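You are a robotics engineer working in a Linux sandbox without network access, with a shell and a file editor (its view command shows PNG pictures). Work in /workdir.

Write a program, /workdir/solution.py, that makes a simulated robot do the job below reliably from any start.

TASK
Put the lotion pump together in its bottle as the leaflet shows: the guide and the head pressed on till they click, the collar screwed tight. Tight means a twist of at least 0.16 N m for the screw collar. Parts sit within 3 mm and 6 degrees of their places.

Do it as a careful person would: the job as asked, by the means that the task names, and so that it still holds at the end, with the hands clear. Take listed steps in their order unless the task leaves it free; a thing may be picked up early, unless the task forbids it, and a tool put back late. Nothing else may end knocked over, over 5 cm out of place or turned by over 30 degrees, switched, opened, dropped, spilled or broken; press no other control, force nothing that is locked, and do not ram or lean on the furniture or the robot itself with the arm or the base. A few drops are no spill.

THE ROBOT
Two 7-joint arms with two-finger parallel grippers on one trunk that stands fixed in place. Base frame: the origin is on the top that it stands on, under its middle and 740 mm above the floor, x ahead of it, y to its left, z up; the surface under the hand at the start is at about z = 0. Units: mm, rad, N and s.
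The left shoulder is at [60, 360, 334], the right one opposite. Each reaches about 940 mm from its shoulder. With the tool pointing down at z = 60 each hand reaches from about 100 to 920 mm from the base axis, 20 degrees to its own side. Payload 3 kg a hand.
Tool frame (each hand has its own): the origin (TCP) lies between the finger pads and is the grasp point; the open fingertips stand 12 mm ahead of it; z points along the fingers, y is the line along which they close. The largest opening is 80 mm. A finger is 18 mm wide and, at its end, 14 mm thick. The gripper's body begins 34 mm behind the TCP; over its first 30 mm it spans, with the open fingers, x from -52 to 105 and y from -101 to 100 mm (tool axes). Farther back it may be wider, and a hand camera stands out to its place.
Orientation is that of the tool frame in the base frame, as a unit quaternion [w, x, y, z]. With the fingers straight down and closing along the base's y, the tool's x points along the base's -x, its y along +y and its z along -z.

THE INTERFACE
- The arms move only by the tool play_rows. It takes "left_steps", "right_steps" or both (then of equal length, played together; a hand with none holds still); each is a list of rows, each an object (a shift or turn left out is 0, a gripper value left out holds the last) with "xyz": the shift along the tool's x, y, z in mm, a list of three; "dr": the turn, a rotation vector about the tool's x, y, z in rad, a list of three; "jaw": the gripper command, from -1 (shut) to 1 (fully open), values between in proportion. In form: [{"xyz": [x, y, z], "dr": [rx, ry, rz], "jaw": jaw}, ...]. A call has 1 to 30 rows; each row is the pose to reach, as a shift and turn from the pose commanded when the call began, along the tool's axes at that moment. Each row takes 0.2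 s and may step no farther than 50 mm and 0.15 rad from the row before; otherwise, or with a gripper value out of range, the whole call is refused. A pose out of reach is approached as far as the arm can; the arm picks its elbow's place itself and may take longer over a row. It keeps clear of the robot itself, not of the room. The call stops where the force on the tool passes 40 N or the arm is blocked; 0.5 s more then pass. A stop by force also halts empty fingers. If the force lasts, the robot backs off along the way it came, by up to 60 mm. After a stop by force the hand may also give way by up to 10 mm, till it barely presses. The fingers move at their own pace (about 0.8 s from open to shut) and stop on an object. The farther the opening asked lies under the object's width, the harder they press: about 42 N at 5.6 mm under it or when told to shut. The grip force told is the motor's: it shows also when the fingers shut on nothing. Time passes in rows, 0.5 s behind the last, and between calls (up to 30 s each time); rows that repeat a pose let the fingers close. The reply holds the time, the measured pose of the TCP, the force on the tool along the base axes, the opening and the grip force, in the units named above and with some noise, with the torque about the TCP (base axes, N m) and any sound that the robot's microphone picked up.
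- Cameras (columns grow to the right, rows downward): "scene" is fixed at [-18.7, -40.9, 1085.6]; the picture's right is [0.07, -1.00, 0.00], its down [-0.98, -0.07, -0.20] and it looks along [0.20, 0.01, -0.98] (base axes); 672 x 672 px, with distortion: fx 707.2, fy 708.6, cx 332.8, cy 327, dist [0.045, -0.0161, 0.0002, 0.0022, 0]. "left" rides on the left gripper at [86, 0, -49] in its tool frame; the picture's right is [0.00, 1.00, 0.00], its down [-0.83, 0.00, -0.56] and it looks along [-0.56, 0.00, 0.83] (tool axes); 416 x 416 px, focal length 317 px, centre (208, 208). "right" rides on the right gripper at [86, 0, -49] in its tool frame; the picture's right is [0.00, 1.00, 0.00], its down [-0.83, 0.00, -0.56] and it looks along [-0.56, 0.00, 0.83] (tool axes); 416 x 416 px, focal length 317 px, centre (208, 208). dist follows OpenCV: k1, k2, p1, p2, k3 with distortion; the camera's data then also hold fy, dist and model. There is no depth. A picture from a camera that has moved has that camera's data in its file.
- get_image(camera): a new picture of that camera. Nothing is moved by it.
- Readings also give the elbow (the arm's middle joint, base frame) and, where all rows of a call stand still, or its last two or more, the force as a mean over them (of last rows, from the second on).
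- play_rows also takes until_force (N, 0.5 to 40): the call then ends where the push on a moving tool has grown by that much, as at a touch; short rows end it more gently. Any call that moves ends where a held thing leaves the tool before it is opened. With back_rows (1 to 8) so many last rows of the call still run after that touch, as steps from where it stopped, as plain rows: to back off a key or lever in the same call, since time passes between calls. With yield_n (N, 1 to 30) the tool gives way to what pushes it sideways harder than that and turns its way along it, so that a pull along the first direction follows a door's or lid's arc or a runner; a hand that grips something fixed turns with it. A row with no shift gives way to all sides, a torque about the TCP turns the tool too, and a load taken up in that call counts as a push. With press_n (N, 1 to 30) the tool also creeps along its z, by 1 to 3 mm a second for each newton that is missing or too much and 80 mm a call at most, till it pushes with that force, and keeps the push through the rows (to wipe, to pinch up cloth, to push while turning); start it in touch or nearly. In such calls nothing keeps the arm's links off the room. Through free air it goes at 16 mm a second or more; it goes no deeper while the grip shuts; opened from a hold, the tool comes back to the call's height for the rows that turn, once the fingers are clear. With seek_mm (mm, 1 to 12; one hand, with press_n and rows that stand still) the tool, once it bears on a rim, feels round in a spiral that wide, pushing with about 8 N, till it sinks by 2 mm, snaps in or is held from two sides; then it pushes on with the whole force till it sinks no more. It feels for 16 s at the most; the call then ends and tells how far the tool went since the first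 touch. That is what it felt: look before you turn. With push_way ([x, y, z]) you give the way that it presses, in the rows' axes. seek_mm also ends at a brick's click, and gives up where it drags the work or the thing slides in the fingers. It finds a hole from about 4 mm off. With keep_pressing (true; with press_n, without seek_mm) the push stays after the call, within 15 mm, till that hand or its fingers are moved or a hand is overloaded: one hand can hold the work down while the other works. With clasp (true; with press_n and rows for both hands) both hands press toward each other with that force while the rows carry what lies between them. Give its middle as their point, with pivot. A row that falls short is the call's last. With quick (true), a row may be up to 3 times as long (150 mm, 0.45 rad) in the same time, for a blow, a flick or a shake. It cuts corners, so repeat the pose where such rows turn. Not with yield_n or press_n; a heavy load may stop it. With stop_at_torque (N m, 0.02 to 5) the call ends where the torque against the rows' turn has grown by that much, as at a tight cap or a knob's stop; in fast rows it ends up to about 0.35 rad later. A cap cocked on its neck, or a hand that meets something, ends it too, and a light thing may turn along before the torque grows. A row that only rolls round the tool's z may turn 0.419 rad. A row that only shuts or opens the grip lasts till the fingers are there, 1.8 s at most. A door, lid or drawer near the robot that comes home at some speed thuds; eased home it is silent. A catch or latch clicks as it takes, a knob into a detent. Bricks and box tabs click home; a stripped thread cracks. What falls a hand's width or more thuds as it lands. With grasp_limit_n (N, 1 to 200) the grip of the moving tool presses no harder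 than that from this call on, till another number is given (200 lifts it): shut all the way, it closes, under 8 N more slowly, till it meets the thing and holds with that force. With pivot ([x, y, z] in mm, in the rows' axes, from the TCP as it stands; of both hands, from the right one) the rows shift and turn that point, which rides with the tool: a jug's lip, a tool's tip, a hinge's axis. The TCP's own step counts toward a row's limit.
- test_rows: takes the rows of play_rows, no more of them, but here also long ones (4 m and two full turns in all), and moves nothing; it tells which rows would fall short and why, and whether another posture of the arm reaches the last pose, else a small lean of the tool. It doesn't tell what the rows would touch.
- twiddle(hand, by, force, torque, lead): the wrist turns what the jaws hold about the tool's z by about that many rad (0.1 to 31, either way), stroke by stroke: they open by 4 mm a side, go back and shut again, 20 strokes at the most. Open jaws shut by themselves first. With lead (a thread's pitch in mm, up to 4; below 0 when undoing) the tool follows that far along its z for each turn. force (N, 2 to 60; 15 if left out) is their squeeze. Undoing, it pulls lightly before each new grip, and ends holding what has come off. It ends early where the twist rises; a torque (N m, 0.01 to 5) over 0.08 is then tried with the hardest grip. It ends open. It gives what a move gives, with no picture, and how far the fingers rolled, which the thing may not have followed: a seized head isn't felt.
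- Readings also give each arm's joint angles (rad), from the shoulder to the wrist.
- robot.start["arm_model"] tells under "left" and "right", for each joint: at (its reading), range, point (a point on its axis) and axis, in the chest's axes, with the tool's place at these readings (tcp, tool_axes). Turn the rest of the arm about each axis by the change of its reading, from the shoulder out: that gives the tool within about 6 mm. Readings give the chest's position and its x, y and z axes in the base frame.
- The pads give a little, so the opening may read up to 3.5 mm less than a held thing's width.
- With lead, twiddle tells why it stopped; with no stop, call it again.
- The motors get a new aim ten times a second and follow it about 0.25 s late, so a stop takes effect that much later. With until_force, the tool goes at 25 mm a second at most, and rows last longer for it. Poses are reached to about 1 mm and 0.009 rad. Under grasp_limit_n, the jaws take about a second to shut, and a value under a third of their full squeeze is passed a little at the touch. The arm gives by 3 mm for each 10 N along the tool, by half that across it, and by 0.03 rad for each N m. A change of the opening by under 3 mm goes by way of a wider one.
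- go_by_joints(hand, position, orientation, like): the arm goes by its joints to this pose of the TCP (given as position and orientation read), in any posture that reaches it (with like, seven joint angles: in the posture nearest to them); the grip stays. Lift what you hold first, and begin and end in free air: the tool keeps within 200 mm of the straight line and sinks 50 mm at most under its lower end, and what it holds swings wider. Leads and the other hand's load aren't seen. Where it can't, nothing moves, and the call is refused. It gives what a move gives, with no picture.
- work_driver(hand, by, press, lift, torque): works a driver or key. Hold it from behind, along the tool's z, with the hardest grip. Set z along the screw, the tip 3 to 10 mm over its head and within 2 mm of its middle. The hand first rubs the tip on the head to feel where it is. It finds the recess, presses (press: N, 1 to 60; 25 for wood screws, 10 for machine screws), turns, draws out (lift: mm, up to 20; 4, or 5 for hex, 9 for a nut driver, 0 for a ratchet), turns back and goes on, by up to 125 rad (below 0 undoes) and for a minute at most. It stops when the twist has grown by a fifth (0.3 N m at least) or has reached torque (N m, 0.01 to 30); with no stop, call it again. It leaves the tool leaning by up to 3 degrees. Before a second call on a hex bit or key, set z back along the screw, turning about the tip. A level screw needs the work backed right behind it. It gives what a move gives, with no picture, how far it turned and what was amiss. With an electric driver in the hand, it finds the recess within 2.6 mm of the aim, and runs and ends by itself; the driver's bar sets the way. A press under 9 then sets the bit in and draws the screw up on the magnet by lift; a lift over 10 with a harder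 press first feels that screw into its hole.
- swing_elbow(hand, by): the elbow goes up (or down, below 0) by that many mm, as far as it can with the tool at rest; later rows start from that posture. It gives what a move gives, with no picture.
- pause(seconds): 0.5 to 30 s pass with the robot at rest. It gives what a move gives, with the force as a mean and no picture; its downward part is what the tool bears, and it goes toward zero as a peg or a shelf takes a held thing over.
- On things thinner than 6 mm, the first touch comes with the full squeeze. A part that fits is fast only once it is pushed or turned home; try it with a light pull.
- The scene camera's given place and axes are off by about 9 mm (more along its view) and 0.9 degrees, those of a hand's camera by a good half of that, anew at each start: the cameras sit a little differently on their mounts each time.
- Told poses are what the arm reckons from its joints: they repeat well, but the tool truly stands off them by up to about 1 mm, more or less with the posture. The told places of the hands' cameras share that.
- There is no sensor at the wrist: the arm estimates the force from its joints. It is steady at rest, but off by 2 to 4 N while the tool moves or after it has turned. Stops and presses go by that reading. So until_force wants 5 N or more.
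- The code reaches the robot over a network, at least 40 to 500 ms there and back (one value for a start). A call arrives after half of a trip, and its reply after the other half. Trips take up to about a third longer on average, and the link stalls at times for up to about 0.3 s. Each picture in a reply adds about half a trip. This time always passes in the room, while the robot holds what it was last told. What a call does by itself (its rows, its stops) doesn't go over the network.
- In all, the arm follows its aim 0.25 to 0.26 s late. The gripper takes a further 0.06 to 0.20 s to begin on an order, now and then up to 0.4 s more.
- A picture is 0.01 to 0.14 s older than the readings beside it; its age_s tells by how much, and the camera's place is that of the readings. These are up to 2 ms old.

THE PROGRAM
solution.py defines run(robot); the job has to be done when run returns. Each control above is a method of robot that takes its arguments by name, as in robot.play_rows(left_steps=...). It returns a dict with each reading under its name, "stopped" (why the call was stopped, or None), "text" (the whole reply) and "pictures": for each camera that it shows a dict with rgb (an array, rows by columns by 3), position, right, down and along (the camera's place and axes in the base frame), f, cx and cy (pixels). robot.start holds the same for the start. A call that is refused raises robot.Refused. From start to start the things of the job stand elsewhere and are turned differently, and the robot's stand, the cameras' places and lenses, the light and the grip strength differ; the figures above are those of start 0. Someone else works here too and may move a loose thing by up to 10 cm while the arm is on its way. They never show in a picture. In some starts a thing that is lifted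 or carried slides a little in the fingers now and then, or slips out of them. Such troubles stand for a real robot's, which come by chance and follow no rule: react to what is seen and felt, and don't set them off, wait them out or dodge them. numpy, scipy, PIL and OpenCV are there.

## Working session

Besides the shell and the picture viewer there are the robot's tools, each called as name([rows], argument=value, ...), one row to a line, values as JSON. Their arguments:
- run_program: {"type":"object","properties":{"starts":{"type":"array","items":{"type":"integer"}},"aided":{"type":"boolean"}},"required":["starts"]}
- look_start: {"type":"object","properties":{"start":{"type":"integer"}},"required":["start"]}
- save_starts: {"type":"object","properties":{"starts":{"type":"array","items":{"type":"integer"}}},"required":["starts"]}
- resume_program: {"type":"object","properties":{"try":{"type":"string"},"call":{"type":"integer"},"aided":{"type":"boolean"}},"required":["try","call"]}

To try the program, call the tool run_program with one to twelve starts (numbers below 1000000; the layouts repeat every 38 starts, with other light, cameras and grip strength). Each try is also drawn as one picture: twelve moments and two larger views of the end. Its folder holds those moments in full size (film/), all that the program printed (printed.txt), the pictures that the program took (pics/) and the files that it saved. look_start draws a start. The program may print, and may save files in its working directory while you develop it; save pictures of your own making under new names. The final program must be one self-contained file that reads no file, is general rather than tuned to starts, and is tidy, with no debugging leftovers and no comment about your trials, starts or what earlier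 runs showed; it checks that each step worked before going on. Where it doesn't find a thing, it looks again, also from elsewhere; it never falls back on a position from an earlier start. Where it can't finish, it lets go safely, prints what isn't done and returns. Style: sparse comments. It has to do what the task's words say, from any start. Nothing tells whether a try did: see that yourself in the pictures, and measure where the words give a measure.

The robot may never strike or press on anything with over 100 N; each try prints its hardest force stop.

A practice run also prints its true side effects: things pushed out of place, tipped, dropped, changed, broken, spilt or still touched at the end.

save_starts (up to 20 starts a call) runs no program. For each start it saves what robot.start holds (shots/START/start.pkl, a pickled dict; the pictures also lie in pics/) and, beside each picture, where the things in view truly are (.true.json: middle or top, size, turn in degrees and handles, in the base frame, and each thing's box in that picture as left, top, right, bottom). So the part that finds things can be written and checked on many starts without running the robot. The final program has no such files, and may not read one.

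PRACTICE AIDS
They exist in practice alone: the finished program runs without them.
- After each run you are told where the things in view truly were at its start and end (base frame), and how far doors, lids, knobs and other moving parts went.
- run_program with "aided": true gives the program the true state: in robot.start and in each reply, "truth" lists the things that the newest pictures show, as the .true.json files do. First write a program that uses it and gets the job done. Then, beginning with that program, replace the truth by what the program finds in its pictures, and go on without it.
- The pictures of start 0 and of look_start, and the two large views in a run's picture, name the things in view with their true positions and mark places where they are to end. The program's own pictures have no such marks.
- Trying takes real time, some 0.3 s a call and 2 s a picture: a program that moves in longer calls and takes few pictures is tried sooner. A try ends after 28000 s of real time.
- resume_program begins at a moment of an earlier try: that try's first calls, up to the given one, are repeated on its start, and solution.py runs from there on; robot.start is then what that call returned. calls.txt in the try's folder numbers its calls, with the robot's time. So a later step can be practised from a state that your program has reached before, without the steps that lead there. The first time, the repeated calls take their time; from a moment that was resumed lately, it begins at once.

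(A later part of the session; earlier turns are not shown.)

run_program(starts=[0,1,2,3,4,8,11,12,17,18,21,24], aided=true)

```text
start 0: the program ran to its end; ended at 462 s after 302 calls; force stops 0; side effects: pump collar is still touched; picture: runs/034_start0/film.png
truly, at the start (base frame, mm): bottle holder middle [309.0, -31.0, 19.0], turned -40.0 degrees; oblong lotion bottle middle [301.0, 110.0, 76.0], turned -169.0 degrees; pump barrel middle [182.0, 214.0, 52.0], turned 93.0 degrees; dip tube middle [311.0, 345.0, 38.0], turned 99.0 degrees; steel valve ball middle [136.0, 48.0, 6.0], turned 30.0 degrees; pump spring middle [207.0, -281.0, 29.0], turned 167.0 degrees; pump plunger middle [151.0, -223.0, 31.0], turned -21.0 degrees; stem guide middle [388.0, -299.0, 18.0], turned 179.0 degrees; screw collar middle [528.0, 164.0, 11.0], turned -147.0 degrees; pump head middle [312.0, -235.0, 21.0], turned -34.0 degrees; lotion pump leaflet middle [552.0, -275.0, 133.0], turned -85.0 degrees; small pump parts board middle [295.0, -220.0, 11.0], turned -90.0 degrees
truly, at the end (base frame, mm): bottle holder middle [309.0, -31.0, 19.0], turned -40.0 degrees; oblong lotion bottle middle [310.0, -31.0, 77.0], turned 140.0 degrees; pump barrel middle [310.0, -31.0, 117.0], turned 104.0 degrees; pump plunger middle [309.0, -31.0, 165.0], turned -51.0 degrees; stem guide middle [310.0, -31.0, 161.0], turned 93.0 degrees; screw collar middle [310.0, -31.0, 147.0], turned 151.0 degrees; pump head middle [312.0, -235.0, 21.0], turned -34.0 degrees; small pump parts board middle [295.0, -220.0, 11.0], turned -90.0 degrees; large pump parts board middle [291.0, 193.0, 20.0], turned -88.0 degrees; lotion pump leaflet middle [552.0, -275.0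, 133.0], turned -85.0 degrees
Traceback (most recent call last):
  File "solution.py", line 1643, in run
    try: _run(robot)
         ~~~~^^^^^^^
  File "solution.py", line 1535, in run
    job.work()
    ~~~~~~~~^^
  File "solution.py", line 1528, in work
    self.persist(self.fit, name)
    ~~~~~~~~~~~~^^^^^^^^^^^^^^^^
  File "solution.py", line 1511, in persist
    return step(*arguments)
  File "solution.py", line 1519, in fit
    self.screw()
    ~~~~~~~~~~^^
  File "solution.py", line 1570, in g
    try: r=f(self,*a,**k)
           ~^^^^^^^^^^^^^
  File "solution.py", line 1448, in screw
    stopped = arm.move(screwed(start, sweep[k]), pace=0.14 if self.turned + sweep[k] < 11.5 else 0.06, stop_at_torque=0.4)
                                                              ^^^^^^^^^^^
AttributeError: 'Job' object has no attribute 'turned'. Did you mean: 'tried'?

 302  461.8 END guide 661s real 84 pics

start 1: the program ran to its end; ended at 515 s after 312 calls; force stops 0; side effects: pump collar is still touched; picture: runs/034_start1/film.png
truly, at the start (base frame, mm): bottle holder middle [260.0, -20.0, 19.0], turned -90.0 degrees; oblong lotion bottle middle [517.0, 231.0, 27.0], turned -73.0 degrees; pump barrel middle [136.0, -40.0, 43.0], turned 75.0 degrees; dip tube middle [230.0, 199.0, 47.0], turned -74.0 degrees; steel valve ball middle [161.0, -221.0, 6.0], turned -165.0 degrees; pump spring middle [468.0, 2.0, 20.0], turned 20.0 degrees; stem guide middle [209.0, -234.0, 18.0], turned -141.0 degrees; screw collar middle [170.0, 198.0, 17.0], turned -158.0 degrees; pump head middle [309.0, -138.0, 21.0], turned 170.0 degrees; lotion pump leaflet middle [552.0, -301.0, 133.0], turned -102.0 degrees; large pump parts board middle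 [293.0, 196.0, 20.0], turned -99.0 degrees
truly, at the end (base frame, mm): bottle holder middle [260.0, -20.0, 19.0], turned -90.0 degrees; oblong lotion bottle middle [261.0, -20.0, 77.0], turned 90.0 degrees; pump barrel middle [262.0, -20.0, 117.0], turned 131.0 degrees; dip tube middle [261.0, -20.0, 56.0], turned -49.0 degrees; pump plunger middle [262.0, -19.0, 165.0], turned -52.0 degrees; stem guide middle [262.0, -20.0, 161.0], turned -172.0 degrees; screw collar middle [262.0, -20.0, 147.0], turned -105.0 degrees; pump head middle [309.0, -138.0, 21.0], turned 170.0 degrees; small pump parts board middle [295.0, -220.0, 11.0], turned -90.0 degrees; large pump parts board middle [293.0, 196.0, 20.0], turned -99.0 degrees; lotion pump leaflet middle [552.0, -301.0, 133.0], turned -102.0 degrees
Traceback (most recent call last):
  File "solution.py", line 1643, in run
    try: _run(robot)
         ~~~~^^^^^^^
  File "solution.py", line 1535, in run
    job.work()
    ~~~~~~~~^^
  File "solution.py", line 1528, in work
    self.persist(self.fit, name)
    ~~~~~~~~~~~~^^^^^^^^^^^^^^^^
  File "solution.py", line 1511, in persist
    return step(*arguments)
  File "solution.py", line 1519, in fit
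    self.screw()
    ~~~~~~~~~~^^
  File "solution.py", line 1570, in g
    try: r=f(self,*a,**k)
           ~^^^^^^^^^^^^^
  File "solution.py", line 1448, in screw
    stopped = arm.move(screwed(start, sweep[k]), pace=0.14 if self.turned + sweep[k] < 11.5 else 0.06, stop_at_torque=0.4)
                                                              ^^^^^^^^^^^
AttributeError: 'Job' object has no attribute 'turned'. Did you mean: 'tried'?

 312  514.4 END guide 709s real 83 pics

start 2: the program ran to its end; ended at 1995 s after 1339 calls; force stops 0; side effects: none; picture: runs/034_start2/film.png
truly, at the start (base frame, mm): bottle holder middle [260.0, -120.0, 19.0], turned -90.0 degrees; oblong lotion bottle middle [364.0, 207.0, 72.0], turned 123.0 degrees; pump barrel middle [222.0, 275.0, 43.0], turned -83.0 degrees; dip tube middle [450.0, 53.0, 38.0], turned 79.0 degrees; steel valve ball middle [284.0, -455.0, 6.0], turned 73.0 degrees; pump spring middle [315.0, -368.0, 29.0], turned -86.0 degrees; pump plunger middle [398.0, -307.0, 40.0], turned -150.0 degrees; stem guide middle [420.0, -419.0, 12.0], turned -151.0 degrees; screw collar middle [146.0, -79.0, 11.0], turned 60.0 degrees; pump head middle [387.0, -108.0, 12.0], turned -23.0 degrees; lotion pump leaflet middle [562.0, -376.0, 133.0], turned -99.0 degrees; small pump parts board middle [311.0, -331.0, 11.0], turned -88.0 degrees; large pump parts board middle [296.0, 69.0, 20.0], turned -92.0 degrees
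truly, at the end (base frame, mm): bottle holder middle [260.0, -120.0, 19.0], turned -90.0 degrees; oblong lotion bottle middle [260.0, -119.0, 77.0], turned 90.0 degrees; pump barrel middle [259.0, -119.0, 117.0], turned -60.0 degrees; pump plunger middle [260.0, -119.0, 165.0], turned -143.0 degrees; stem guide middle [259.0, -119.0, 161.0], turned 108.0 degrees; screw collar middle [260.0, -119.0, 147.0], turned -5.0 degrees; pump head middle [387.0, -108.0, 12.0], turned -23.0 degrees
  62  120.0     TROUBLE hover a move fell short (out of reach)
 111  211.7     TROUBLE pick the bottle slipped out of the fingers
 112  212.4       TROUBLE survey a move was stopped (stopped (left hand): the held thing left the tool; the commanded pose is now the measured one)
 529  767.6   TROUBLE screw no clear way for the arm
 665  990.7     TROUBLE locate the collar is nowhere to be seen
 792 1184.7     TROUBLE locate the collar is nowhere to be seen
 925 1381.3     TROUBLE locate the collar is nowhere to be seen
1056 1569.6     TROUBLE locate the collar is nowhere to be seen
1185 1761.4     TROUBLE locate the collar is nowhere to be seen
1337 1995.0     TROUBLE locate the collar is nowhere to be seen
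Stopped because a step failed again and again. Not done: collar, head.
1337 1995.0 END guide 2272s real 469 pics

start 3: the program ran to its end; ended at 516 s after 329 calls; force stops 0; side effects: pump collar is still touched; picture: runs/034_start3/film.png
truly, at the start (base frame, mm): bottle holder middle [235.0, -11.0, 19.0], turned 101.0 degrees; oblong lotion bottle middle [183.0, 145.0, 76.0], turned 166.0 degrees; pump barrel middle [229.0, 249.0, 52.0], turned -22.0 degrees; dip tube middle [302.0, 214.0, 47.0], turned 11.0 degrees; steel valve ball middle [301.0, -137.0, 15.0], turned -134.0 degrees; pump spring middle [93.0, 46.0, 20.0], turned 4.0 degrees; pump plunger middle [279.0, -242.0, 40.0], turned -83.0 degrees; stem guide middle [490.0, -39.0, 9.0], turned 153.0 degrees; screw collar middle [505.0, 226.0, 11.0], turned 4.0 degrees; pump head middle [420.0, 17.0, 12.0], turned -114.0 degrees; lotion pump leaflet middle [573.0, -294.0, 133.0], turned -92.0 degrees; large pump parts board middle [287.0, 199.0, 20.0], turned -95.0 degrees; small pump parts board middle [300.0, -219.0, 11.0], turned -88.0 degrees
truly, at the end (base frame, mm): bottle holder middle [235.0, -11.0, 19.0], turned 101.0 degrees; oblong lotion bottle middle [236.0, -11.0, 77.0], turned 101.0 degrees; pump barrel middle [236.0, -12.0, 117.0], turned 18.0 degrees; pump plunger middle [236.0, -12.0, 165.0], turned -132.0 degrees; stem guide middle [236.0, -12.0, 161.0], turned 76.0 degrees; screw collar middle [236.0, -11.0, 147.0], turned -15.0 degrees; pump head middle [420.0, 17.0, 12.0], turned -114.0 degrees; small pump parts board middle [300.0, -219.0, 11.0], turned -88.0 degrees; large pump parts board middle [287.0, 199.0, 20.0], turned -95.0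 degrees; lotion pump leaflet middle [573.0, -294.0, 133.0], turned -92.0 degrees
 178  284.0     TROUBLE hover no clear way for the arm
Traceback (most recent call last):
  File "solution.py", line 1643, in run
    try: _run(robot)
         ~~~~^^^^^^^
  File "solution.py", line 1535, in run
    job.work()
    ~~~~~~~~^^
  File "solution.py", line 1528, in work
    self.persist(self.fit, name)
    ~~~~~~~~~~~~^^^^^^^^^^^^^^^^
  File "solution.py", line 1511, in persist
    return step(*arguments)
  File "solution.py", line 1519, in fit
    self.screw()
    ~~~~~~~~~~^^
  File "solution.py", line 1570, in g
    try: r=f(self,*a,**k)
           ~^^^^^^^^^^^^^
  File "solution.py", line 1448, in screw
    stopped = arm.move(screwed(start, sweep[k]), pace=0.14 if self.turned + sweep[k] < 11.5 else 0.06, stop_at_torque=0.4)
                                                              ^^^^^^^^^^^
AttributeError: 'Job' object has no attribute 'turned'. Did you mean: 'tried'?

 329  516.2 END guide 736s real 89 pics

start 4: the program did not end by itself; ended at 79 s after 43 calls; force stops 0; side effects: none; picture: runs/034_start4/film.png
truly, at the start (base frame, mm): bottle holder middle [211.0, -8.0, 19.0], turned -89.0 degrees; oblong lotion bottle middle [318.0, 326.0, 75.0], turned -73.0 degrees; pump barrel middle [106.0, 133.0, 43.0], turned -111.0 degrees; dip tube middle [364.0, 56.0, 38.0], turned -56.0 degrees; steel valve ball middle [219.0, -277.0, 15.0], turned 90.0 degrees; pump spring middle [157.0, -267.0, 29.0], turned -4.0 degrees; pump plunger middle [151.0, -181.0, 40.0], turned -68.0 degrees; stem guide middle [8.0, -104.0, 9.0], turned 130.0 degrees; screw collar middle [439.0, -5.0, 11.0], turned 157.0 degrees; pump head middle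 [220.0, -207.0, 21.0], turned 61.0 degrees; lotion pump leaflet middle [494.0, -283.0, 133.0], turned -99.0 degrees; small pump parts board middle [245.0, -220.0, 11.0], turned -90.0 degrees; large pump parts board middle [268.0, 211.0, 20.0], turned -84.0 degrees
truly, at the end (base frame, mm): bottle holder middle [211.0, -8.0, 19.0], turned -89.0 degrees; oblong lotion bottle middle [318.0, 326.0, 75.0], turned -73.0 degrees; pump barrel middle [106.0, 133.0, 43.0], turned -111.0 degrees; steel valve ball middle [219.0, -277.0, 15.0], turned 90.0 degrees; pump spring middle [157.0, -267.0, 29.0], turned -4.0 degrees; pump plunger middle [151.0, -181.0, 40.0], turned -68.0 degrees; stem guide middle [8.0, -104.0, 9.0], turned 130.0 degrees; pump head middle [220.0, -207.0, 21.0], turned 61.0 degrees; small pump parts board middle [245.0, -220.0, 11.0], turned -90.0 degrees; large pump parts board middle [268.0, 211.0, 20.0], turned -84.0 degrees; lotion pump leaflet middle [494.0, -283.0, 133.0], turned -99.0 degrees

start 8: the program ran to its end; ended at 112 s after 59 calls; force stops 0; side effects: none; picture: runs/034_start8/film.png
truly, at the start (base frame, mm): bottle holder middle [331.0, 98.0, 19.0], turned 167.0 degrees; oblong lotion bottle middle [132.0, 66.0, 67.0], turned 110.0 degrees; pump barrel middle [299.0, 374.0, 52.0], turned -151.0 degrees; dip tube middle [577.0, 227.0, 38.0], turned 127.0 degrees; steel valve ball middle [447.0, 134.0, 6.0], turned 53.0 degrees; pump spring middle [263.0, -221.0, 9.0], turned 179.0 degrees; pump plunger middle [113.0, -20.0, 31.0], turned -42.0 degrees; stem guide middle [214.0, -173.0, 18.0], turned -177.0 degrees; screw collar middle [514.0, 348.0, 11.0], turned 108.0 degrees; pump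 head middle [100.0, -158.0, 12.0], turned -121.0 degrees; lotion pump leaflet middle [570.0, -199.0, 133.0], turned -84.0 degrees; small pump parts board middle [298.0, -111.0, 11.0], turned -92.0 degrees; large pump parts board middle [305.0, 290.0, 20.0], turned -90.0 degrees
truly, at the end (base frame, mm): bottle holder middle [331.0, 98.0, 19.0], turned 167.0 degrees; oblong lotion bottle middle [154.0, 69.0, 67.0], turned 106.0 degrees; pump barrel middle [299.0, 374.0, 52.0], turned -151.0 degrees; dip tube middle [577.0, 227.0, 38.0], turned 127.0 degrees; steel valve ball middle [447.0, 134.0, 6.0], turned 53.0 degrees; pump spring middle [263.0, -221.0, 9.0], turned 179.0 degrees; pump plunger middle [113.0, -20.0, 31.0], turned -42.0 degrees; stem guide middle [214.0, -173.0, 18.0], turned -177.0 degrees; screw collar middle [514.0, 348.0, 11.0], turned 108.0 degrees; pump head middle [100.0, -158.0, 12.0], turned -121.0 degrees; large pump parts board middle [305.0, 290.0, 20.0], turned -90.0 degrees; small pump parts board middle [298.0, -111.0, 11.0], turned -92.0 degrees; lotion pump leaflet middle [570.0, -199.0, 133.0], turned -84.0 degrees
Traceback (most recent call last):
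  File "solution.py", line 1643, in run
    try: _run(robot)
         ~~~~^^^^^^^
  File "solution.py", line 1535, in run
    job.work()
    ~~~~~~~~^^
  File "solution.py", line 1528, in work
    self.persist(self.fit, name)
    ~~~~~~~~~~~~^^^^^^^^^^^^^^^^
  File "solution.py", line 1511, in persist
    return step(*arguments)
  File "solution.py", line 1517, in fit
    self.insert(self.fetch(name))
    ~~~~~~~~~~~^^^^^^^^^^^^^^^^^^
  File "solution.py", line 1570, in g
    try: r=f(self,*a,**k)
           ~^^^^^^^^^^^^^
  File "solution.py", line 1415, in insert
    if not self.take_aim(arm):
           ~~~~~~~~~~~~~^^^^^
  File "solution.py", line 1570, in g
    try: r=f(self,*a,**k)
           ~^^^^^^^^^^^^^
  File "solution.py", line 1356, in take_aim
    onto, above = PARTS[arm.part].onto, arm.T
                  ~~~~~^^^^^^^^^^
KeyError: None

  59  111.5 END holder 234s real 20 pics

start 11: the program ran to its end; ended at 1240 s after 768 calls; force stops 0; side effects: led lamp was pushed out of place; picture: runs/034_start11/film.png
truly, at the start (base frame, mm): bottle holder middle [326.0, -14.0, 19.0], turned 76.0 degrees; oblong lotion bottle middle [479.0, 288.0, 67.0], turned 166.0 degrees; pump barrel middle [219.0, 195.0, 52.0], turned 58.0 degrees; dip tube middle [317.0, 326.0, 38.0], turned 63.0 degrees; steel valve ball middle [354.0, -330.0, 6.0], turned 161.0 degrees; pump spring middle [198.0, 25.0, 20.0], turned 74.0 degrees; pump plunger middle [184.0, -14.0, 31.0], turned 84.0 degrees; stem guide middle [407.0, -320.0, 9.0], turned 56.0 degrees; screw collar middle [118.0, -5.0, 11.0], turned 13.0 degrees; pump head middle [303.0, -177.0, 21.0], turned -34.0 degrees; lotion pump leaflet middle [553.0, -300.0, 133.0], turned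 -90.0 degrees; large pump parts board middle [305.0, 190.0, 20.0], turned -90.0 degrees; small pump parts board middle [295.0, -220.0, 11.0], turned -90.0 degrees
truly, at the end (base frame, mm): bottle holder middle [326.0, -14.0, 19.0], turned 76.0 degrees; oblong lotion bottle middle [325.0, -13.0, 77.0], turned 76.0 degrees; pump barrel middle [326.0, -14.0, 117.0], turned 66.0 degrees; dip tube middle [325.0, -14.0, 56.0], turned 37.0 degrees; pump plunger middle [325.0, -14.0, 165.0], turned 93.0 degrees; stem guide middle [326.0, -14.0, 161.0], turned 89.0 degrees; screw collar middle [325.0, -13.0, 147.0], turned -1.0 degrees; pump head middle [303.0, -177.0, 21.0], turned -34.0 degrees; small pump parts board middle [295.0, -220.0, 11.0], turned -90.0 degrees
 312  484.8   TROUBLE screw no clear way for the arm
 441  710.7       TROUBLE confirm the collar is no longer where it was seen
 602  976.5     TROUBLE locate the collar is nowhere to be seen
 660 1066.4       TROUBLE confirm the collar is no longer where it was seen
 761 1231.9       TROUBLE inspect a move was stopped (stopped (right hand): the arm was blocked (forearm on something outside); the commanded pose is now the measured one)
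 764 1234.8       TROUBLE inspect a move was stopped (stopped (right hand): the arm was blocked (forearm on something outside); the commanded pose is now the measured one)
 768 1240.0       TROUBLE inspect a move was stopped (stopped (right hand): the arm was blocked; the commanded pose is now the measured one)
Stopped because a step failed again and again. Not done: collar, head.
 768 1240.0 END guide 1407s real 249 pics

start 12: the program ran to its end; ended at 742 s after 528 calls; force stops 0; side effects: none; picture: runs/034_start12/film.png
truly, at the start (base frame, mm): bottle holder middle [164.0, -23.0, 19.0], turned 67.0 degrees; oblong lotion bottle middle [109.0, 189.0, 67.0], turned -102.0 degrees; pump barrel middle [218.0, 265.0, 52.0], turned 112.0 degrees; dip tube middle [394.0, 395.0, 38.0], turned 66.0 degrees; steel valve ball middle [383.0, -135.0, 15.0], turned 50.0 degrees; pump spring middle [298.0, -158.0, 29.0], turned -139.0 degrees; pump plunger middle [485.0, 68.0, 31.0], turned 109.0 degrees; stem guide middle [78.0, -165.0, 9.0], turned -143.0 degrees; screw collar middle [314.0, 20.0, 11.0], turned 146.0 degrees; pump head middle [450.0, -11.0, 12.0], turned 45.0 degrees; lotion pump leaflet middle [525.0, -279.0, 133.0], turned -93.0 degrees; small pump parts board middle [295.0, -220.0, 11.0], turned -90.0 degrees; large pump parts board middle [305.0, 190.0, 20.0], turned -90.0 degrees
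truly, at the end (base frame, mm): bottle holder middle [164.0, -23.0, 19.0], turned 67.0 degrees; oblong lotion bottle middle [164.0, -24.0, 77.0], turned -113.0 degrees; pump barrel middle [164.0, -24.0, 117.0], turned -159.0 degrees; dip tube middle [447.0, 257.0, 8.0], turned 15.0 degrees; steel valve ball middle [383.0, -135.0, 15.0], turned 50.0 degrees; pump spring middle [298.0, -158.0, 29.0], turned -139.0 degrees; pump plunger middle [485.0, 68.0, 31.0], turned 109.0 degrees; screw collar middle [314.0, 20.0, 11.0], turned 146.0 degrees; pump head middle [450.0, -11.0, 12.0], turned 45.0 degrees
 266  392.9   TROUBLE insert the barrel would not go in
 467  647.5   TROUBLE insert the barrel would not go in
 522  734.5     TROUBLE hover a move fell short (out of reach)
 523  737.5   TROUBLE recover a move fell short (out of reach)
 524  738.5   TROUBLE recover a move fell short (out of reach)
 525  739.4   TROUBLE recover a move fell short (out of reach)
 526  740.4   TROUBLE recover a move fell short (out of reach)
 527  741.4   TROUBLE recover a move fell short (out of reach)
 528  742.4   TROUBLE recover a move fell short (out of reach)
Stopped because a step failed again and again. Not done: tube, ball, spring, plunger, guide, collar, head.
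 528  742.4 END barrel 1076s real 138 pics

start 17: the program ran to its end; ended at 596 s after 320 calls; force stops 0; side effects: pump collar is still touched; picture: runs/034_start17/film.png
truly, at the start (base frame, mm): bottle holder middle [269.0, 66.0, 19.0], turned -91.0 degrees; oblong lotion bottle middle [496.0, 134.0, 67.0], turned -121.0 degrees; pump barrel middle [167.0, 230.0, 43.0], turned -53.0 degrees; dip tube middle [340.0, 220.0, 47.0], turned 110.0 degrees; steel valve ball middle [361.0, -95.0, 15.0], turned 77.0 degrees; pump spring middle [277.0, -192.0, 29.0], turned -1.0 degrees; pump plunger middle [149.0, -105.0, 31.0], turned -75.0 degrees; stem guide middle [85.0, -198.0, 9.0], turned 135.0 degrees; screw collar middle [403.0, 267.0, 20.0], turned -153.0 degrees; pump head middle [252.0, -103.0, 21.0], turned 129.0 degrees; lotion pump leaflet middle [532.0, -173.0, 133.0], turned -94.0 degrees; large pump parts board middle [326.0, 309.0, 20.0], turned -87.0 degrees; small pump parts board middle [296.0, -114.0, 11.0], turned -91.0 degrees
truly, at the end (base frame, mm): bottle holder middle [269.0, 66.0, 19.0], turned -91.0 degrees; oblong lotion bottle middle [269.0, 66.0, 77.0], turned -91.0 degrees; pump barrel middle [269.0, 66.0, 117.0], turned -35.0 degrees; pump plunger middle [269.0, 66.0, 165.0], turned -101.0 degrees; stem guide middle [269.0, 66.0, 161.0], turned 75.0 degrees; screw collar middle [269.0, 66.0, 147.0], turned 109.0 degrees; pump head middle [252.0, -103.0, 21.0], turned 129.0 degrees; small pump parts board middle [296.0, -114.0, 11.0], turned -91.0 degrees; large pump parts board middle [326.0, 309.0, 20.0], turned -87.0 degrees; lotion pump leaflet middle [532.0, -173.0, 133.0], turned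 -94.0 degrees
 283  527.9       TROUBLE confirm the collar is no longer where it was seen
Traceback (most recent call last):
  File "solution.py", line 1643, in run
    try: _run(robot)
         ~~~~^^^^^^^
  File "solution.py", line 1535, in run
    job.work()
    ~~~~~~~~^^
  File "solution.py", line 1528, in work
    self.persist(self.fit, name)
    ~~~~~~~~~~~~^^^^^^^^^^^^^^^^
  File "solution.py", line 1511, in persist
    return step(*arguments)
  File "solution.py", line 1519, in fit
    self.screw()
    ~~~~~~~~~~^^
  File "solution.py", line 1570, in g
    try: r=f(self,*a,**k)
           ~^^^^^^^^^^^^^
  File "solution.py", line 1448, in screw
    stopped = arm.move(screwed(start, sweep[k]), pace=0.14 if self.turned + sweep[k] < 11.5 else 0.06, stop_at_torque=0.4)
                                                              ^^^^^^^^^^^
AttributeError: 'Job' object has no attribute 'turned'. Did you mean: 'tried'?

 320  595.7 END guide 729s real 88 pics

start 18: the program ran to its end; ended at 567 s after 380 calls; force stops 0; side effects: pump collar is still touched; picture: runs/034_start18/film.png
truly, at the start (base frame, mm): bottle holder middle [305.0, 178.0, 19.0], turned 104.0 degrees; oblong lotion bottle middle [372.0, 548.0, 67.0], turned 158.0 degrees; pump barrel middle [415.0, 241.0, 43.0], turned 21.0 degrees; dip tube middle [259.0, 474.0, 47.0], turned 138.0 degrees; steel valve ball middle [159.0, -60.0, 6.0], turned 82.0 degrees; pump spring middle [345.0, -33.0, 29.0], turned -54.0 degrees; pump plunger middle [251.0, -105.0, 40.0], turned -119.0 degrees; stem guide middle [321.0, -99.0, 18.0], turned 61.0 degrees; screw collar middle [232.0, 581.0, 11.0], turned 91.0 degrees; pump head middle [163.0, 195.0, 12.0], turned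 137.0 degrees; lotion pump leaflet middle [568.0, -79.0, 133.0], turned -106.0 degrees; large pump parts board middle [286.0, 383.0, 20.0], turned -94.0 degrees; small pump parts board middle [298.0, -32.0, 11.0], turned -88.0 degrees
truly, at the end (base frame, mm): bottle holder middle [305.0, 178.0, 19.0], turned 104.0 degrees; oblong lotion bottle middle [304.0, 176.0, 78.0], turned 104.0 degrees; pump barrel middle [304.0, 175.0, 117.0], turned 39.0 degrees; dip tube middle [304.0, 176.0, 56.0], turned 94.0 degrees; pump plunger middle [304.0, 175.0, 165.0], turned -51.0 degrees; stem guide middle [304.0, 175.0, 162.0], turned 160.0 degrees; screw collar middle [305.0, 176.0, 148.0], turned 18.0 degrees; pump head middle [163.0, 195.0, 12.0], turned 137.0 degrees; small pump parts board middle [298.0, -32.0, 11.0], turned -88.0 degrees; large pump parts board middle [286.0, 383.0, 20.0], turned -94.0 degrees; lotion pump leaflet middle [568.0, -79.0, 133.0], turned -106.0 degrees; panel lamp button middle [20.0, -620.0, 444.0], slid to -0.0 (shut 0.0, open 3.0)
truly, parts that move: panel lamp button slides from 0 (shut) to 3 (open) mm: -0 at the start, -0 to -0 on the way, -0 at the end
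Traceback (most recent call last):
  File "solution.py", line 1643, in run
    try: _run(robot)
         ~~~~^^^^^^^
  File "solution.py", line 1535, in run
    job.work()
    ~~~~~~~~^^
  File "solution.py", line 1528, in work
    self.persist(self.fit, name)
    ~~~~~~~~~~~~^^^^^^^^^^^^^^^^
  File "solution.py", line 1511, in persist
    return step(*arguments)
  File "solution.py", line 1519, in fit
    self.screw()
    ~~~~~~~~~~^^
  File "solution.py", line 1570, in g
    try: r=f(self,*a,**k)
           ~^^^^^^^^^^^^^
  File "solution.py", line 1448, in screw
    stopped = arm.move(screwed(start, sweep[k]), pace=0.14 if self.turned + sweep[k] < 11.5 else 0.06, stop_at_torque=0.4)
                                                              ^^^^^^^^^^^
AttributeError: 'Job' object has no attribute 'turned'. Did you mean: 'tried'?

 380  567.3 END guide 786s real 117 pics

start 21: the program ran to its end; ended at 2047 s after 1054 calls; force stops 0; side effects: none; picture: runs/034_start21/film.png
truly, at the start (base frame, mm): bottle holder middle [155.0, 88.0, 19.0], turned -94.0 degrees; oblong lotion bottle middle [344.0, 414.0, 73.0], turned -56.0 degrees; pump barrel middle [368.0, 141.0, 43.0], turned -28.0 degrees; dip tube middle [230.0, 264.0, 47.0], turned -156.0 degrees; steel valve ball middle [382.0, 57.0, 6.0], turned -90.0 degrees; pump spring middle [372.0, -185.0, 29.0], turned -26.0 degrees; pump plunger middle [301.0, 84.0, 31.0], turned 168.0 degrees; stem guide middle [489.0, 56.0, 9.0], turned 73.0 degrees; screw collar middle [563.0, 114.0, 11.0], turned -119.0 degrees; pump head middle [238.0, -132.0, 21.0], turned -50.0 degrees; lotion pump leaflet middle [554.0, -194.0, 133.0], turned -90.0 degrees; large pump parts board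 middle [323.0, 294.0, 20.0], turned -93.0 degrees; small pump parts board middle [278.0, -132.0, 11.0], turned -89.0 degrees
truly, at the end (base frame, mm): bottle holder middle [155.0, 88.0, 19.0], turned -94.0 degrees; oblong lotion bottle middle [155.0, 88.0, 77.0], turned -94.0 degrees; pump barrel middle [155.0, 88.0, 117.0], turned -83.0 degrees; pump plunger middle [155.0, 88.0, 165.0], turned -170.0 degrees; stem guide middle [155.0, 88.0, 161.0], turned 22.0 degrees; screw collar middle [155.0, 88.0, 147.0], turned 120.0 degrees; pump head middle [238.0, -132.0, 21.0], turned -50.0 degrees
 297  544.3   TROUBLE screw no clear way for the arm
 403  767.1       TROUBLE confirm the collar is no longer where it was seen
 551 1059.2     TROUBLE locate the collar is nowhere to be seen
 607 1169.5       TROUBLE confirm the collar is no longer where it was seen
 717 1372.9       TROUBLE confirm the collar is no longer where it was seen
 881 1702.0       TROUBLE confirm the collar is no longer where it was seen
1054 2046.4       TROUBLE confirm the collar is no longer where it was seen
Stopped because a step failed again and again. Not done: collar, head.
1054 2046.4 END guide 2016s real 360 pics

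start 24: the program ran to its end; ended at 535 s after 312 calls; force stops 0; side effects: pump collar is still touched; picture: runs/034_start24/film.png
truly, at the start (base frame, mm): bottle holder middle [146.0, 45.0, 19.0], turned 177.0 degrees; oblong lotion bottle middle [503.0, 237.0, 67.0], turned 135.0 degrees; pump barrel middle [321.0, 367.0, 52.0], turned -70.0 degrees; dip tube middle [161.0, 263.0, 38.0], turned 66.0 degrees; steel valve ball middle [351.0, -243.0, 6.0], turned -91.0 degrees; pump spring middle [287.0, 133.0, 20.0], turned 152.0 degrees; pump plunger middle [314.0, -258.0, 31.0], turned 22.0 degrees; screw collar middle [370.0, 441.0, 11.0], turned -22.0 degrees; pump head middle [353.0, 115.0, 12.0], turned 125.0 degrees; lotion pump leaflet middle [559.0, -182.0, 133.0], turned -99.0 degrees; large pump parts board middle [305.0, 290.0, 20.0], turned -90.0 degrees; small pump parts board middle [295.0, -120.0, 11.0], turned -90.0 degrees
truly, at the end (base frame, mm): bottle holder middle [146.0, 45.0, 19.0], turned 177.0 degrees; oblong lotion bottle middle [146.0, 45.0, 77.0], turned 177.0 degrees; pump barrel middle [145.0, 46.0, 117.0], turned -120.0 degrees; pump plunger middle [145.0, 46.0, 165.0], turned 78.0 degrees; stem guide middle [145.0, 46.0, 161.0], turned -167.0 degrees; screw collar middle [146.0, 45.0, 147.0], turned -86.0 degrees; pump head middle [353.0, 115.0, 12.0], turned 125.0 degrees; small pump parts board middle [295.0, -120.0, 11.0], turned -90.0 degrees; large pump parts board middle [305.0, 290.0, 20.0], turned -90.0 degrees
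Traceback (most recent call last):
  File "solution.py", line 1643, in run
    try: _run(robot)
         ~~~~^^^^^^^
  File "solution.py", line 1535, in run
    job.work()
    ~~~~~~~~^^
  File "solution.py", line 1528, in work
    self.persist(self.fit, name)
    ~~~~~~~~~~~~^^^^^^^^^^^^^^^^
  File "solution.py", line 1511, in persist
    return step(*arguments)
  File "solution.py", line 1519, in fit
    self.screw()
    ~~~~~~~~~~^^
  File "solution.py", line 1570, in g
    try: r=f(self,*a,**k)
           ~^^^^^^^^^^^^^
  File "solution.py", line 1448, in screw
    stopped = arm.move(screwed(start, sweep[k]), pace=0.14 if self.turned + sweep[k] < 11.5 else 0.06, stop_at_torque=0.4)
                                                              ^^^^^^^^^^^
AttributeError: 'Job' object has no attribute 'turned'. Did you mean: 'tried'?

 312  535.2 END guide 720s real 83 pics
```

```bash
cd /workdir && wc -l src/*.py && cat src/90_job.py
```

```text
   86 src/00_math.py
   79 src/10_kin.py
   85 src/20_solids.py
  157 src/30_shapes.py
  195 src/40_view.py
  151 src/50_scene.py
   33 src/55_calibrate.py
  194 src/60_arm.py
  156 src/70_rig.py
  101 src/80_grasp.py
  298 src/90_job.py
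 1535 total
def screwed(T, angle):
    """The pose T turned clockwise about the vertical through it, following a thread of 4 mm pitch."""
    return pose(about(2, -angle) @ T[:3, :3], T[:3, 3] - 2 * angle / np.pi * EZ)


class Job(Rig):
    def seat(self, name, height=None):
        """The pose in which a part belongs, or the one with its foot at another height."""
        part = PARTS[name]
        base = PARTS[part.onto].seat if part.onto in PARTS else 0
        return self.scene.where[part.onto] @ shift(z=(height or part.seat) - base)

    def goals(self, name):
        """The poses at which the part is let go, and how far above them it clears the stack."""
        top = max(self.scene.where[part][2, 3] + SHAPES[part].height for part in self.stack)
        goal = self.seat(name, PARTS[name].release)
        return goal @ pose(about(2, all_round(24))), top - goal[2, 3]

    def free_places(self, name):
        x, y = grid(np.arange(220, 601, 20), np.arange(-560, 561, 20))
        places = np.c_[x, y, 0 * x]
        solids = self.scene.solids([name]) + POST + ARM_BASES
        room = np.minimum(distance(solids, places, 70 + SHAPES[name].size), distance(solids, places + 100 * EZ, 200) - 40)
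        chosen = []
        for _ in range(3):
            chosen.append(places[np.argmax(room - 0.02 * np.abs(x - 420) - 0.02 * np.abs(y))])
            room = room - 25 * (norm(places - chosen[-1]) < 150)
        return pose(p=chosen)

    def rest_goals(self, name, R):
        turns = pose(about(2, all_round(12)) @ R, -(SHAPES[name].hull @ R[2]).min() * EZ)
        return (self.free_places(name)[:, None] @ turns).reshape(-1, 4, 4)

    def pick(self, name, hold):
        arm, shape, T = hold.arm, SHAPES[name], self.scene.where[name]
        self.tried.append(T @ hold.grasp)
        self.take_up(arm)
        arm.grip(hold.width + SPARE)
        self.go(arm, hold.posture)
        views = [self.look(arm)]
        self.confirm(name, views)
        if not arm.can_reach(T @ hold.grasp):
            raise Trouble(f'the arm cannot get at the {name} that way')
        if arm.move(T @ hold.grasp @ shift(*6 * hold.way), until_force=10):
            raise Trouble(f'the hand met something on its way to the {name}')
        views.append(self.look(arm))
        self.confirm(name, views[1:])
        T = self.scene.where[name] = eased(shape, fitted(shape, T, views, [1, 1, 0, 0, 0, 0]), views, [1, 1, 0.5, 0, 0, 0])
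        arm.move(T @ hold.grasp, 4)
        held = squeezed(inv(arm.T) @ T)
        if not -4.5 < arm.grip(0) - hold.width < 3:
            if arm.opening < 4:
                self.scene.barren.append((name, shape.centre(T)))
            arm.grip(max(hold.width, arm.opening) + SPARE)
            raise Trouble(f'the fingers did not close on the {name}')
        arm.part, arm.held, arm.source = name, held, self.scene.where.pop(name)
        arm.lift(8, 4)
        arm.move(arm.aim @ shift(*40 * hold.way))

    def confirm(self, name, views):
        shape = SHAPES[name]
        self.scene.shade(views, name)
        poses = np.array([fitted(shape, self.scene.where[name], views, [reach, reach, 0, 0, 0, 0]) for reach in (0.8, 5)])
        found, total = match(shape, poses, views, strict=1)
        self.note = found, total, norm(poses[0, :3, 3] - poses[1, :3, 3])
        if found[0] < 0.12 * (total[0] - 60) or found[1] > 1.3 * found[0] + 15 and norm(np.diff(poses[:, :3, 3], axis=0)) > 3:
            raise Trouble(f'the {name} is no longer where it was seen')

    def hover(self, arm, ends, rise, costs=0):
        """Brings the held part over the handiest of the poses `ends` and tells which that is."""
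        paths = raised(ends @ inv(arm.held), rise, rise / 2, 5)
        postures, reaching = arm.plan(paths, self.obstacles(arm), fingers(arm.opening + SPARE), keep=8)
        k = np.argmin(reaching + costs)
        if (reaching + costs)[k] == np.inf:
            raise Trouble(f'the {arm.part} cannot be brought there as it is held')
        self.go(arm, postures[k])
        return k

    def set_down(self, arm, ends):
        """Puts the held part down at one of the poses `ends`, or else back where it was."""
        costs, ends = np.r_[misfit(arm.part, ends, None), 20], np.array([*ends, arm.source])
        end = ends[self.hover(arm, ends, 45, costs)]
        self.check_hold(arm, [self.look(arm)])
        arm.move(shift(z=14) @ end @ inv(arm.held))
        arm.move(shift(z=-1) @ end @ inv(arm.held), 2, until_force=6)
        self.let_go(arm)

    def let_go(self, arm):
        self.scene.where[arm.part], arm.part = arm.T @ arm.held, None
        arm.grip(arm.opening + SPARE)
        arm.lift(45)

    def check_hold(self, arm, views):
        """Measures how the part sits between the fingers, in which it may have slid."""
        shape, views = SHAPES[arm.part], [view.from_hand() for view in views]
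        if arm.part != 'ball':
            near = eased(shape, arm.held, views, [0.4, 0.15, 0.4, 0.004, 0.008, 0.004])
            far = fitted(shape, arm.held, views, [3, 0.2, 3, 0.005, 0.08, 0.005])
            merits = merit_of(shape, views)(np.array([near, far]), 0)
            arm.held = far if merits[1] > 1.25 * merits[0] + 20 else near

    def find_stack(self, views):
        """Follows the holder, with all that is in it, to where the pictures show it."""
        where = self.scene.where
        for view in views:
            view.shade(view.hand + self.scene.solids(self.stack))
        shape = Shape.joined([(SHAPES[name], inv(where['holder']) @ where[name]) for name in self.stack])
        T = fitted(shape, where['holder'], views, [2, 2, 0.3, 0, 0, 0.02])
        found, total = match(shape, T[None], views, strict=1)
        if found[0] < 0.2 * total[0] + 10:
            return False
        where.update({name: T @ inv(where['holder']) @ where[name] for name in self.stack})
        return True

    def take_aim(self, arm):
        """Measures the held part and its target from two places beside it; false if the target is gone."""
        onto, above = PARTS[arm.part].onto, arm.T
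        shape, view = SHAPES[onto], self.look(arm)
        angle, radius = grid(all_round(12), (25, 50))
        steps = pose(p=about(2, angle) @ EX * radius[:, None])
        seen = []
        for step in steps:
            view.shade(view.hand + placed(inv(step), self.scene.solids([onto], above=9.5)))
            seen.append(match(shape, inv(step) @ self.scene.where[onto][None], [view])[1][0])
        seen, views = np.where(arm.can_slide(steps @ above, self.obstacles(arm)), seen, -1), [view]
        for _ in range(2):
            if seen.max() > 0:
                step = steps[seen.argmax()]
                seen[norm(steps[:, :3, 3] - step[:3, 3]) < 55] /= 10
                arm.move(step @ above)
                views.append(self.look(arm))
        if not self.find_stack(views):
            return False
        self.scene.shade(views, onto)
        self.scene.where[onto] = eased(shape, self.scene.where[onto], views, [0.7, 0.7, 0.4, 0, 0, 0])
        self.check_hold(arm, views)
        return True

    def sight(self, arm):
        """The level shift that would centre the held part on its target, from a picture taken just above it."""
        view, onto, level = self.look(arm), PARTS[arm.part].onto, [1, 1, 0, 0, 0, 0]
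        return ORIGIN

    def feed(self, arm, goal):
        """Lowers the held part into place, trying round about wherever it stops on a rim."""
        offset, ledge = ORIGIN, np.inf
        while arm.move(shift(*offset) @ goal, 1.6, until_force=6):
            left = arm.T[2, 3] - goal[2, 3]
            if left < PARTS[arm.part].slack:
                break
            if left < ledge - 3:
                ledge, others = left, [offset + about(2, 2.4 * k) @ EX * 0.65 * k ** 0.5 for k in range(1, 13)]
            if not others:
                return False
            self.sight(arm)
            offset = others.pop(0)
            arm.lift(3)
            arm.move(shift(*offset + (left + 4) * EZ) @ goal)
        return True

    def press(self, arm):
        """Pushes down in small steps until the part has snapped on and bears, then eases off."""
        free = arm.read('ft_force')[2]
        for _ in range(14):
            if arm.read('ft_force')[2] - free > (9 if 'snap' in self.heard else 22):
                break
            arm.lift(-1.3)
        arm.lift(arm.T[2, 3] - arm.aim[2, 3] - 0.7)
        return self.heard[-1:] == ['snap']

    def insert(self, arm):
        name = arm.part
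        for _ in range(3):
            goals, rise = self.goals(name)
            k = self.hover(arm, goals, rise + 18, misfit(name, goals, self.seat(name)))
            if not self.take_aim(arm):
                self.survey()
                continue
            goal = self.goals(name)[0][k] @ inv(arm.held)
            arm.haven = shift(z=rise + 18) @ goal
            arm.move(arm.haven)
            arm.move(shift(z=min(rise + 5, 48)) @ goal, 2.5, until_force=6)
            self.heard.clear()
            if self.feed(arm, goal) and (name not in ('guide', 'head') or self.press(arm)):
                self.let_go(arm)
                self.scene.where[name] = self.seat(name) @ pose(about(2, all_round(24)[k] * (name == 'head')))
                return
            arm.move(arm.haven, 8)
        raise Trouble(f'the {name} would not go in')

    def screw(self):
        """Turns the collar in strokes, gripped at a slant past the stem, until it resists."""
        yaw, lean, sweep = grid(all_round(24), (0.85, 1, 1.15, -1.05), (1.8, 1.3, 0.8))
        turns = yaw[:, None] - sweep[:, None] * np.r_[0, np.linspace(0, 1, 7)]
        paths = pose(pointing(turns, lean[:, None]), self.seat('collar', 150)[:3, 3] + np.outer([50] + 7 * [0], EZ))
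        plans = [arm.plan(paths, self.obstacles(arm, ['collar']), fingers(60), margin=3) for arm in self.arms]
        costs = np.array([cost for _, cost in plans]) + 1.5 / sweep + np.abs(lean - 0.85)
        side, k = np.unravel_index(costs.argmin(), costs.shape)
        if costs[side, k] == np.inf:
            raise Trouble('neither hand can turn the collar')
        arm, start, stalls = self.arms[side], paths[k, 1], 0
        self.go(arm, plans[side][0][k])
        arm.grip(60)
        for _ in range(int(24 / sweep[k])):
            arm.move(start, pace=0.145)
            if abs(arm.grip(0) - 42) > 4:
                arm.grip(60)
                raise Trouble('the fingers did not close on the collar')
            stopped = arm.move(screwed(start, sweep[k]), pace=0.14 if self.turned + sweep[k] < 11.5 else 0.06, stop_at_torque=0.4)
            self.turned += norm(turn_of(start[:3, :3].T @ arm.T[:3, :3]))
            if stopped and self.tighten(arm):
                arm.lift(50)
                return
            arm.grip(60)
        raise Trouble('the collar did not come tight')

    def tighten(self, arm):
        """Turns on in tiny steps and lets go; tells whether the collar bore the twist."""
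        twists = [arm.twist]
        while len(twists) < 7 and twists[-1] < twists[0] + 0.45:
            arm.move(screwed(arm.aim, 0.02))
            twists.append(arm.twist)
        arm.grip(60)
        self.note = np.array(twists) - arm.twist
        return twists[-1] - arm.twist > 0.25

    def verify(self, name):
        if name in ('tube', 'ball', 'spring'):
            yaw, lean, height = grid(all_round(20), (0.3, 0.6, 0.9), (130, 170))
            views = self.look_from(pointing(yaw, lean), self.seat(name, 160)[:3, 3] + np.outer(height, EZ), height / 100, 1)
        else:
            views = self.look_at(name, self.scene.where[name], top=True)
        self.stack.append(name)
        self.find_stack(views)

    def fetch(self, name):
        """Gets the part into a hand that can put it in, turning it over on the table first where needed."""
        for _ in range(4):
            self.locate(name)
            T = self.scene.where[name]
            if name == 'spring' and T[2, 2] < -0.5:
                T = T @ pose(about(0, np.pi), SHAPES[name].height * EZ)
            if not SHAPES[name].period:
                T = T @ pose(about(2, -np.arctan2(T[2, 0], T[2, 1] + 1e-3)))
            self.scene.where[name] = T
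            goals, rise = self.goals(name)
            if hold := choose_hold(self, name, goals, rise + 18, self.seat(name)):
                self.pick(name, hold)
                return hold.arm
            for R in (np.eye(3), about(1, np.pi / 2), about(1, -np.pi / 2)):
                if hold := choose_hold(self, name, self.rest_goals(name, R), 45):
                    self.pick(name, hold)
                    self.set_down(hold.arm, hold.ends)
                    break
            else:
                break
        raise Trouble(f'there is no way to take the {name}')

    def recover(self):
        """Gets the hands clear and empty after a step has failed."""
        if self.busy and self.busy.clearance(self.busy.q, self.obstacles(self.busy), self.busy.tip) < 15:
            self.busy.move(self.busy.haven, 10)
        for arm in self.arms:
            if arm.part:
                self.set_down(arm, self.rest_goals(arm.part, np.eye(3)))

    def persist(self, step, *arguments):
        for attempt in range(7):
            try:
                if attempt:
                    self.recover()
                return step(*arguments)
            except Trouble as trouble:
                print(f'Setback: {trouble}.')
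        raise Trouble('a step failed again and again')

    def fit(self, name):
        self.insert(self.fetch(name))
        if name == 'collar':
            self.screw()
        self.verify(name)
        self.tried.clear()

    def work(self):
        self.persist(self.wake)
        self.persist(self.survey)
        for name in PARTS:
            if name not in self.stack:
                self.persist(self.fit, name)
        self.persist(self.park)


def run(robot):
    job = Job(robot)
    try:
        job.work()
    except Trouble as trouble:
        print(f'Stopped because {trouble}. Not done: {", ".join(name for name in PARTS if name not in job.stack)}.')
```

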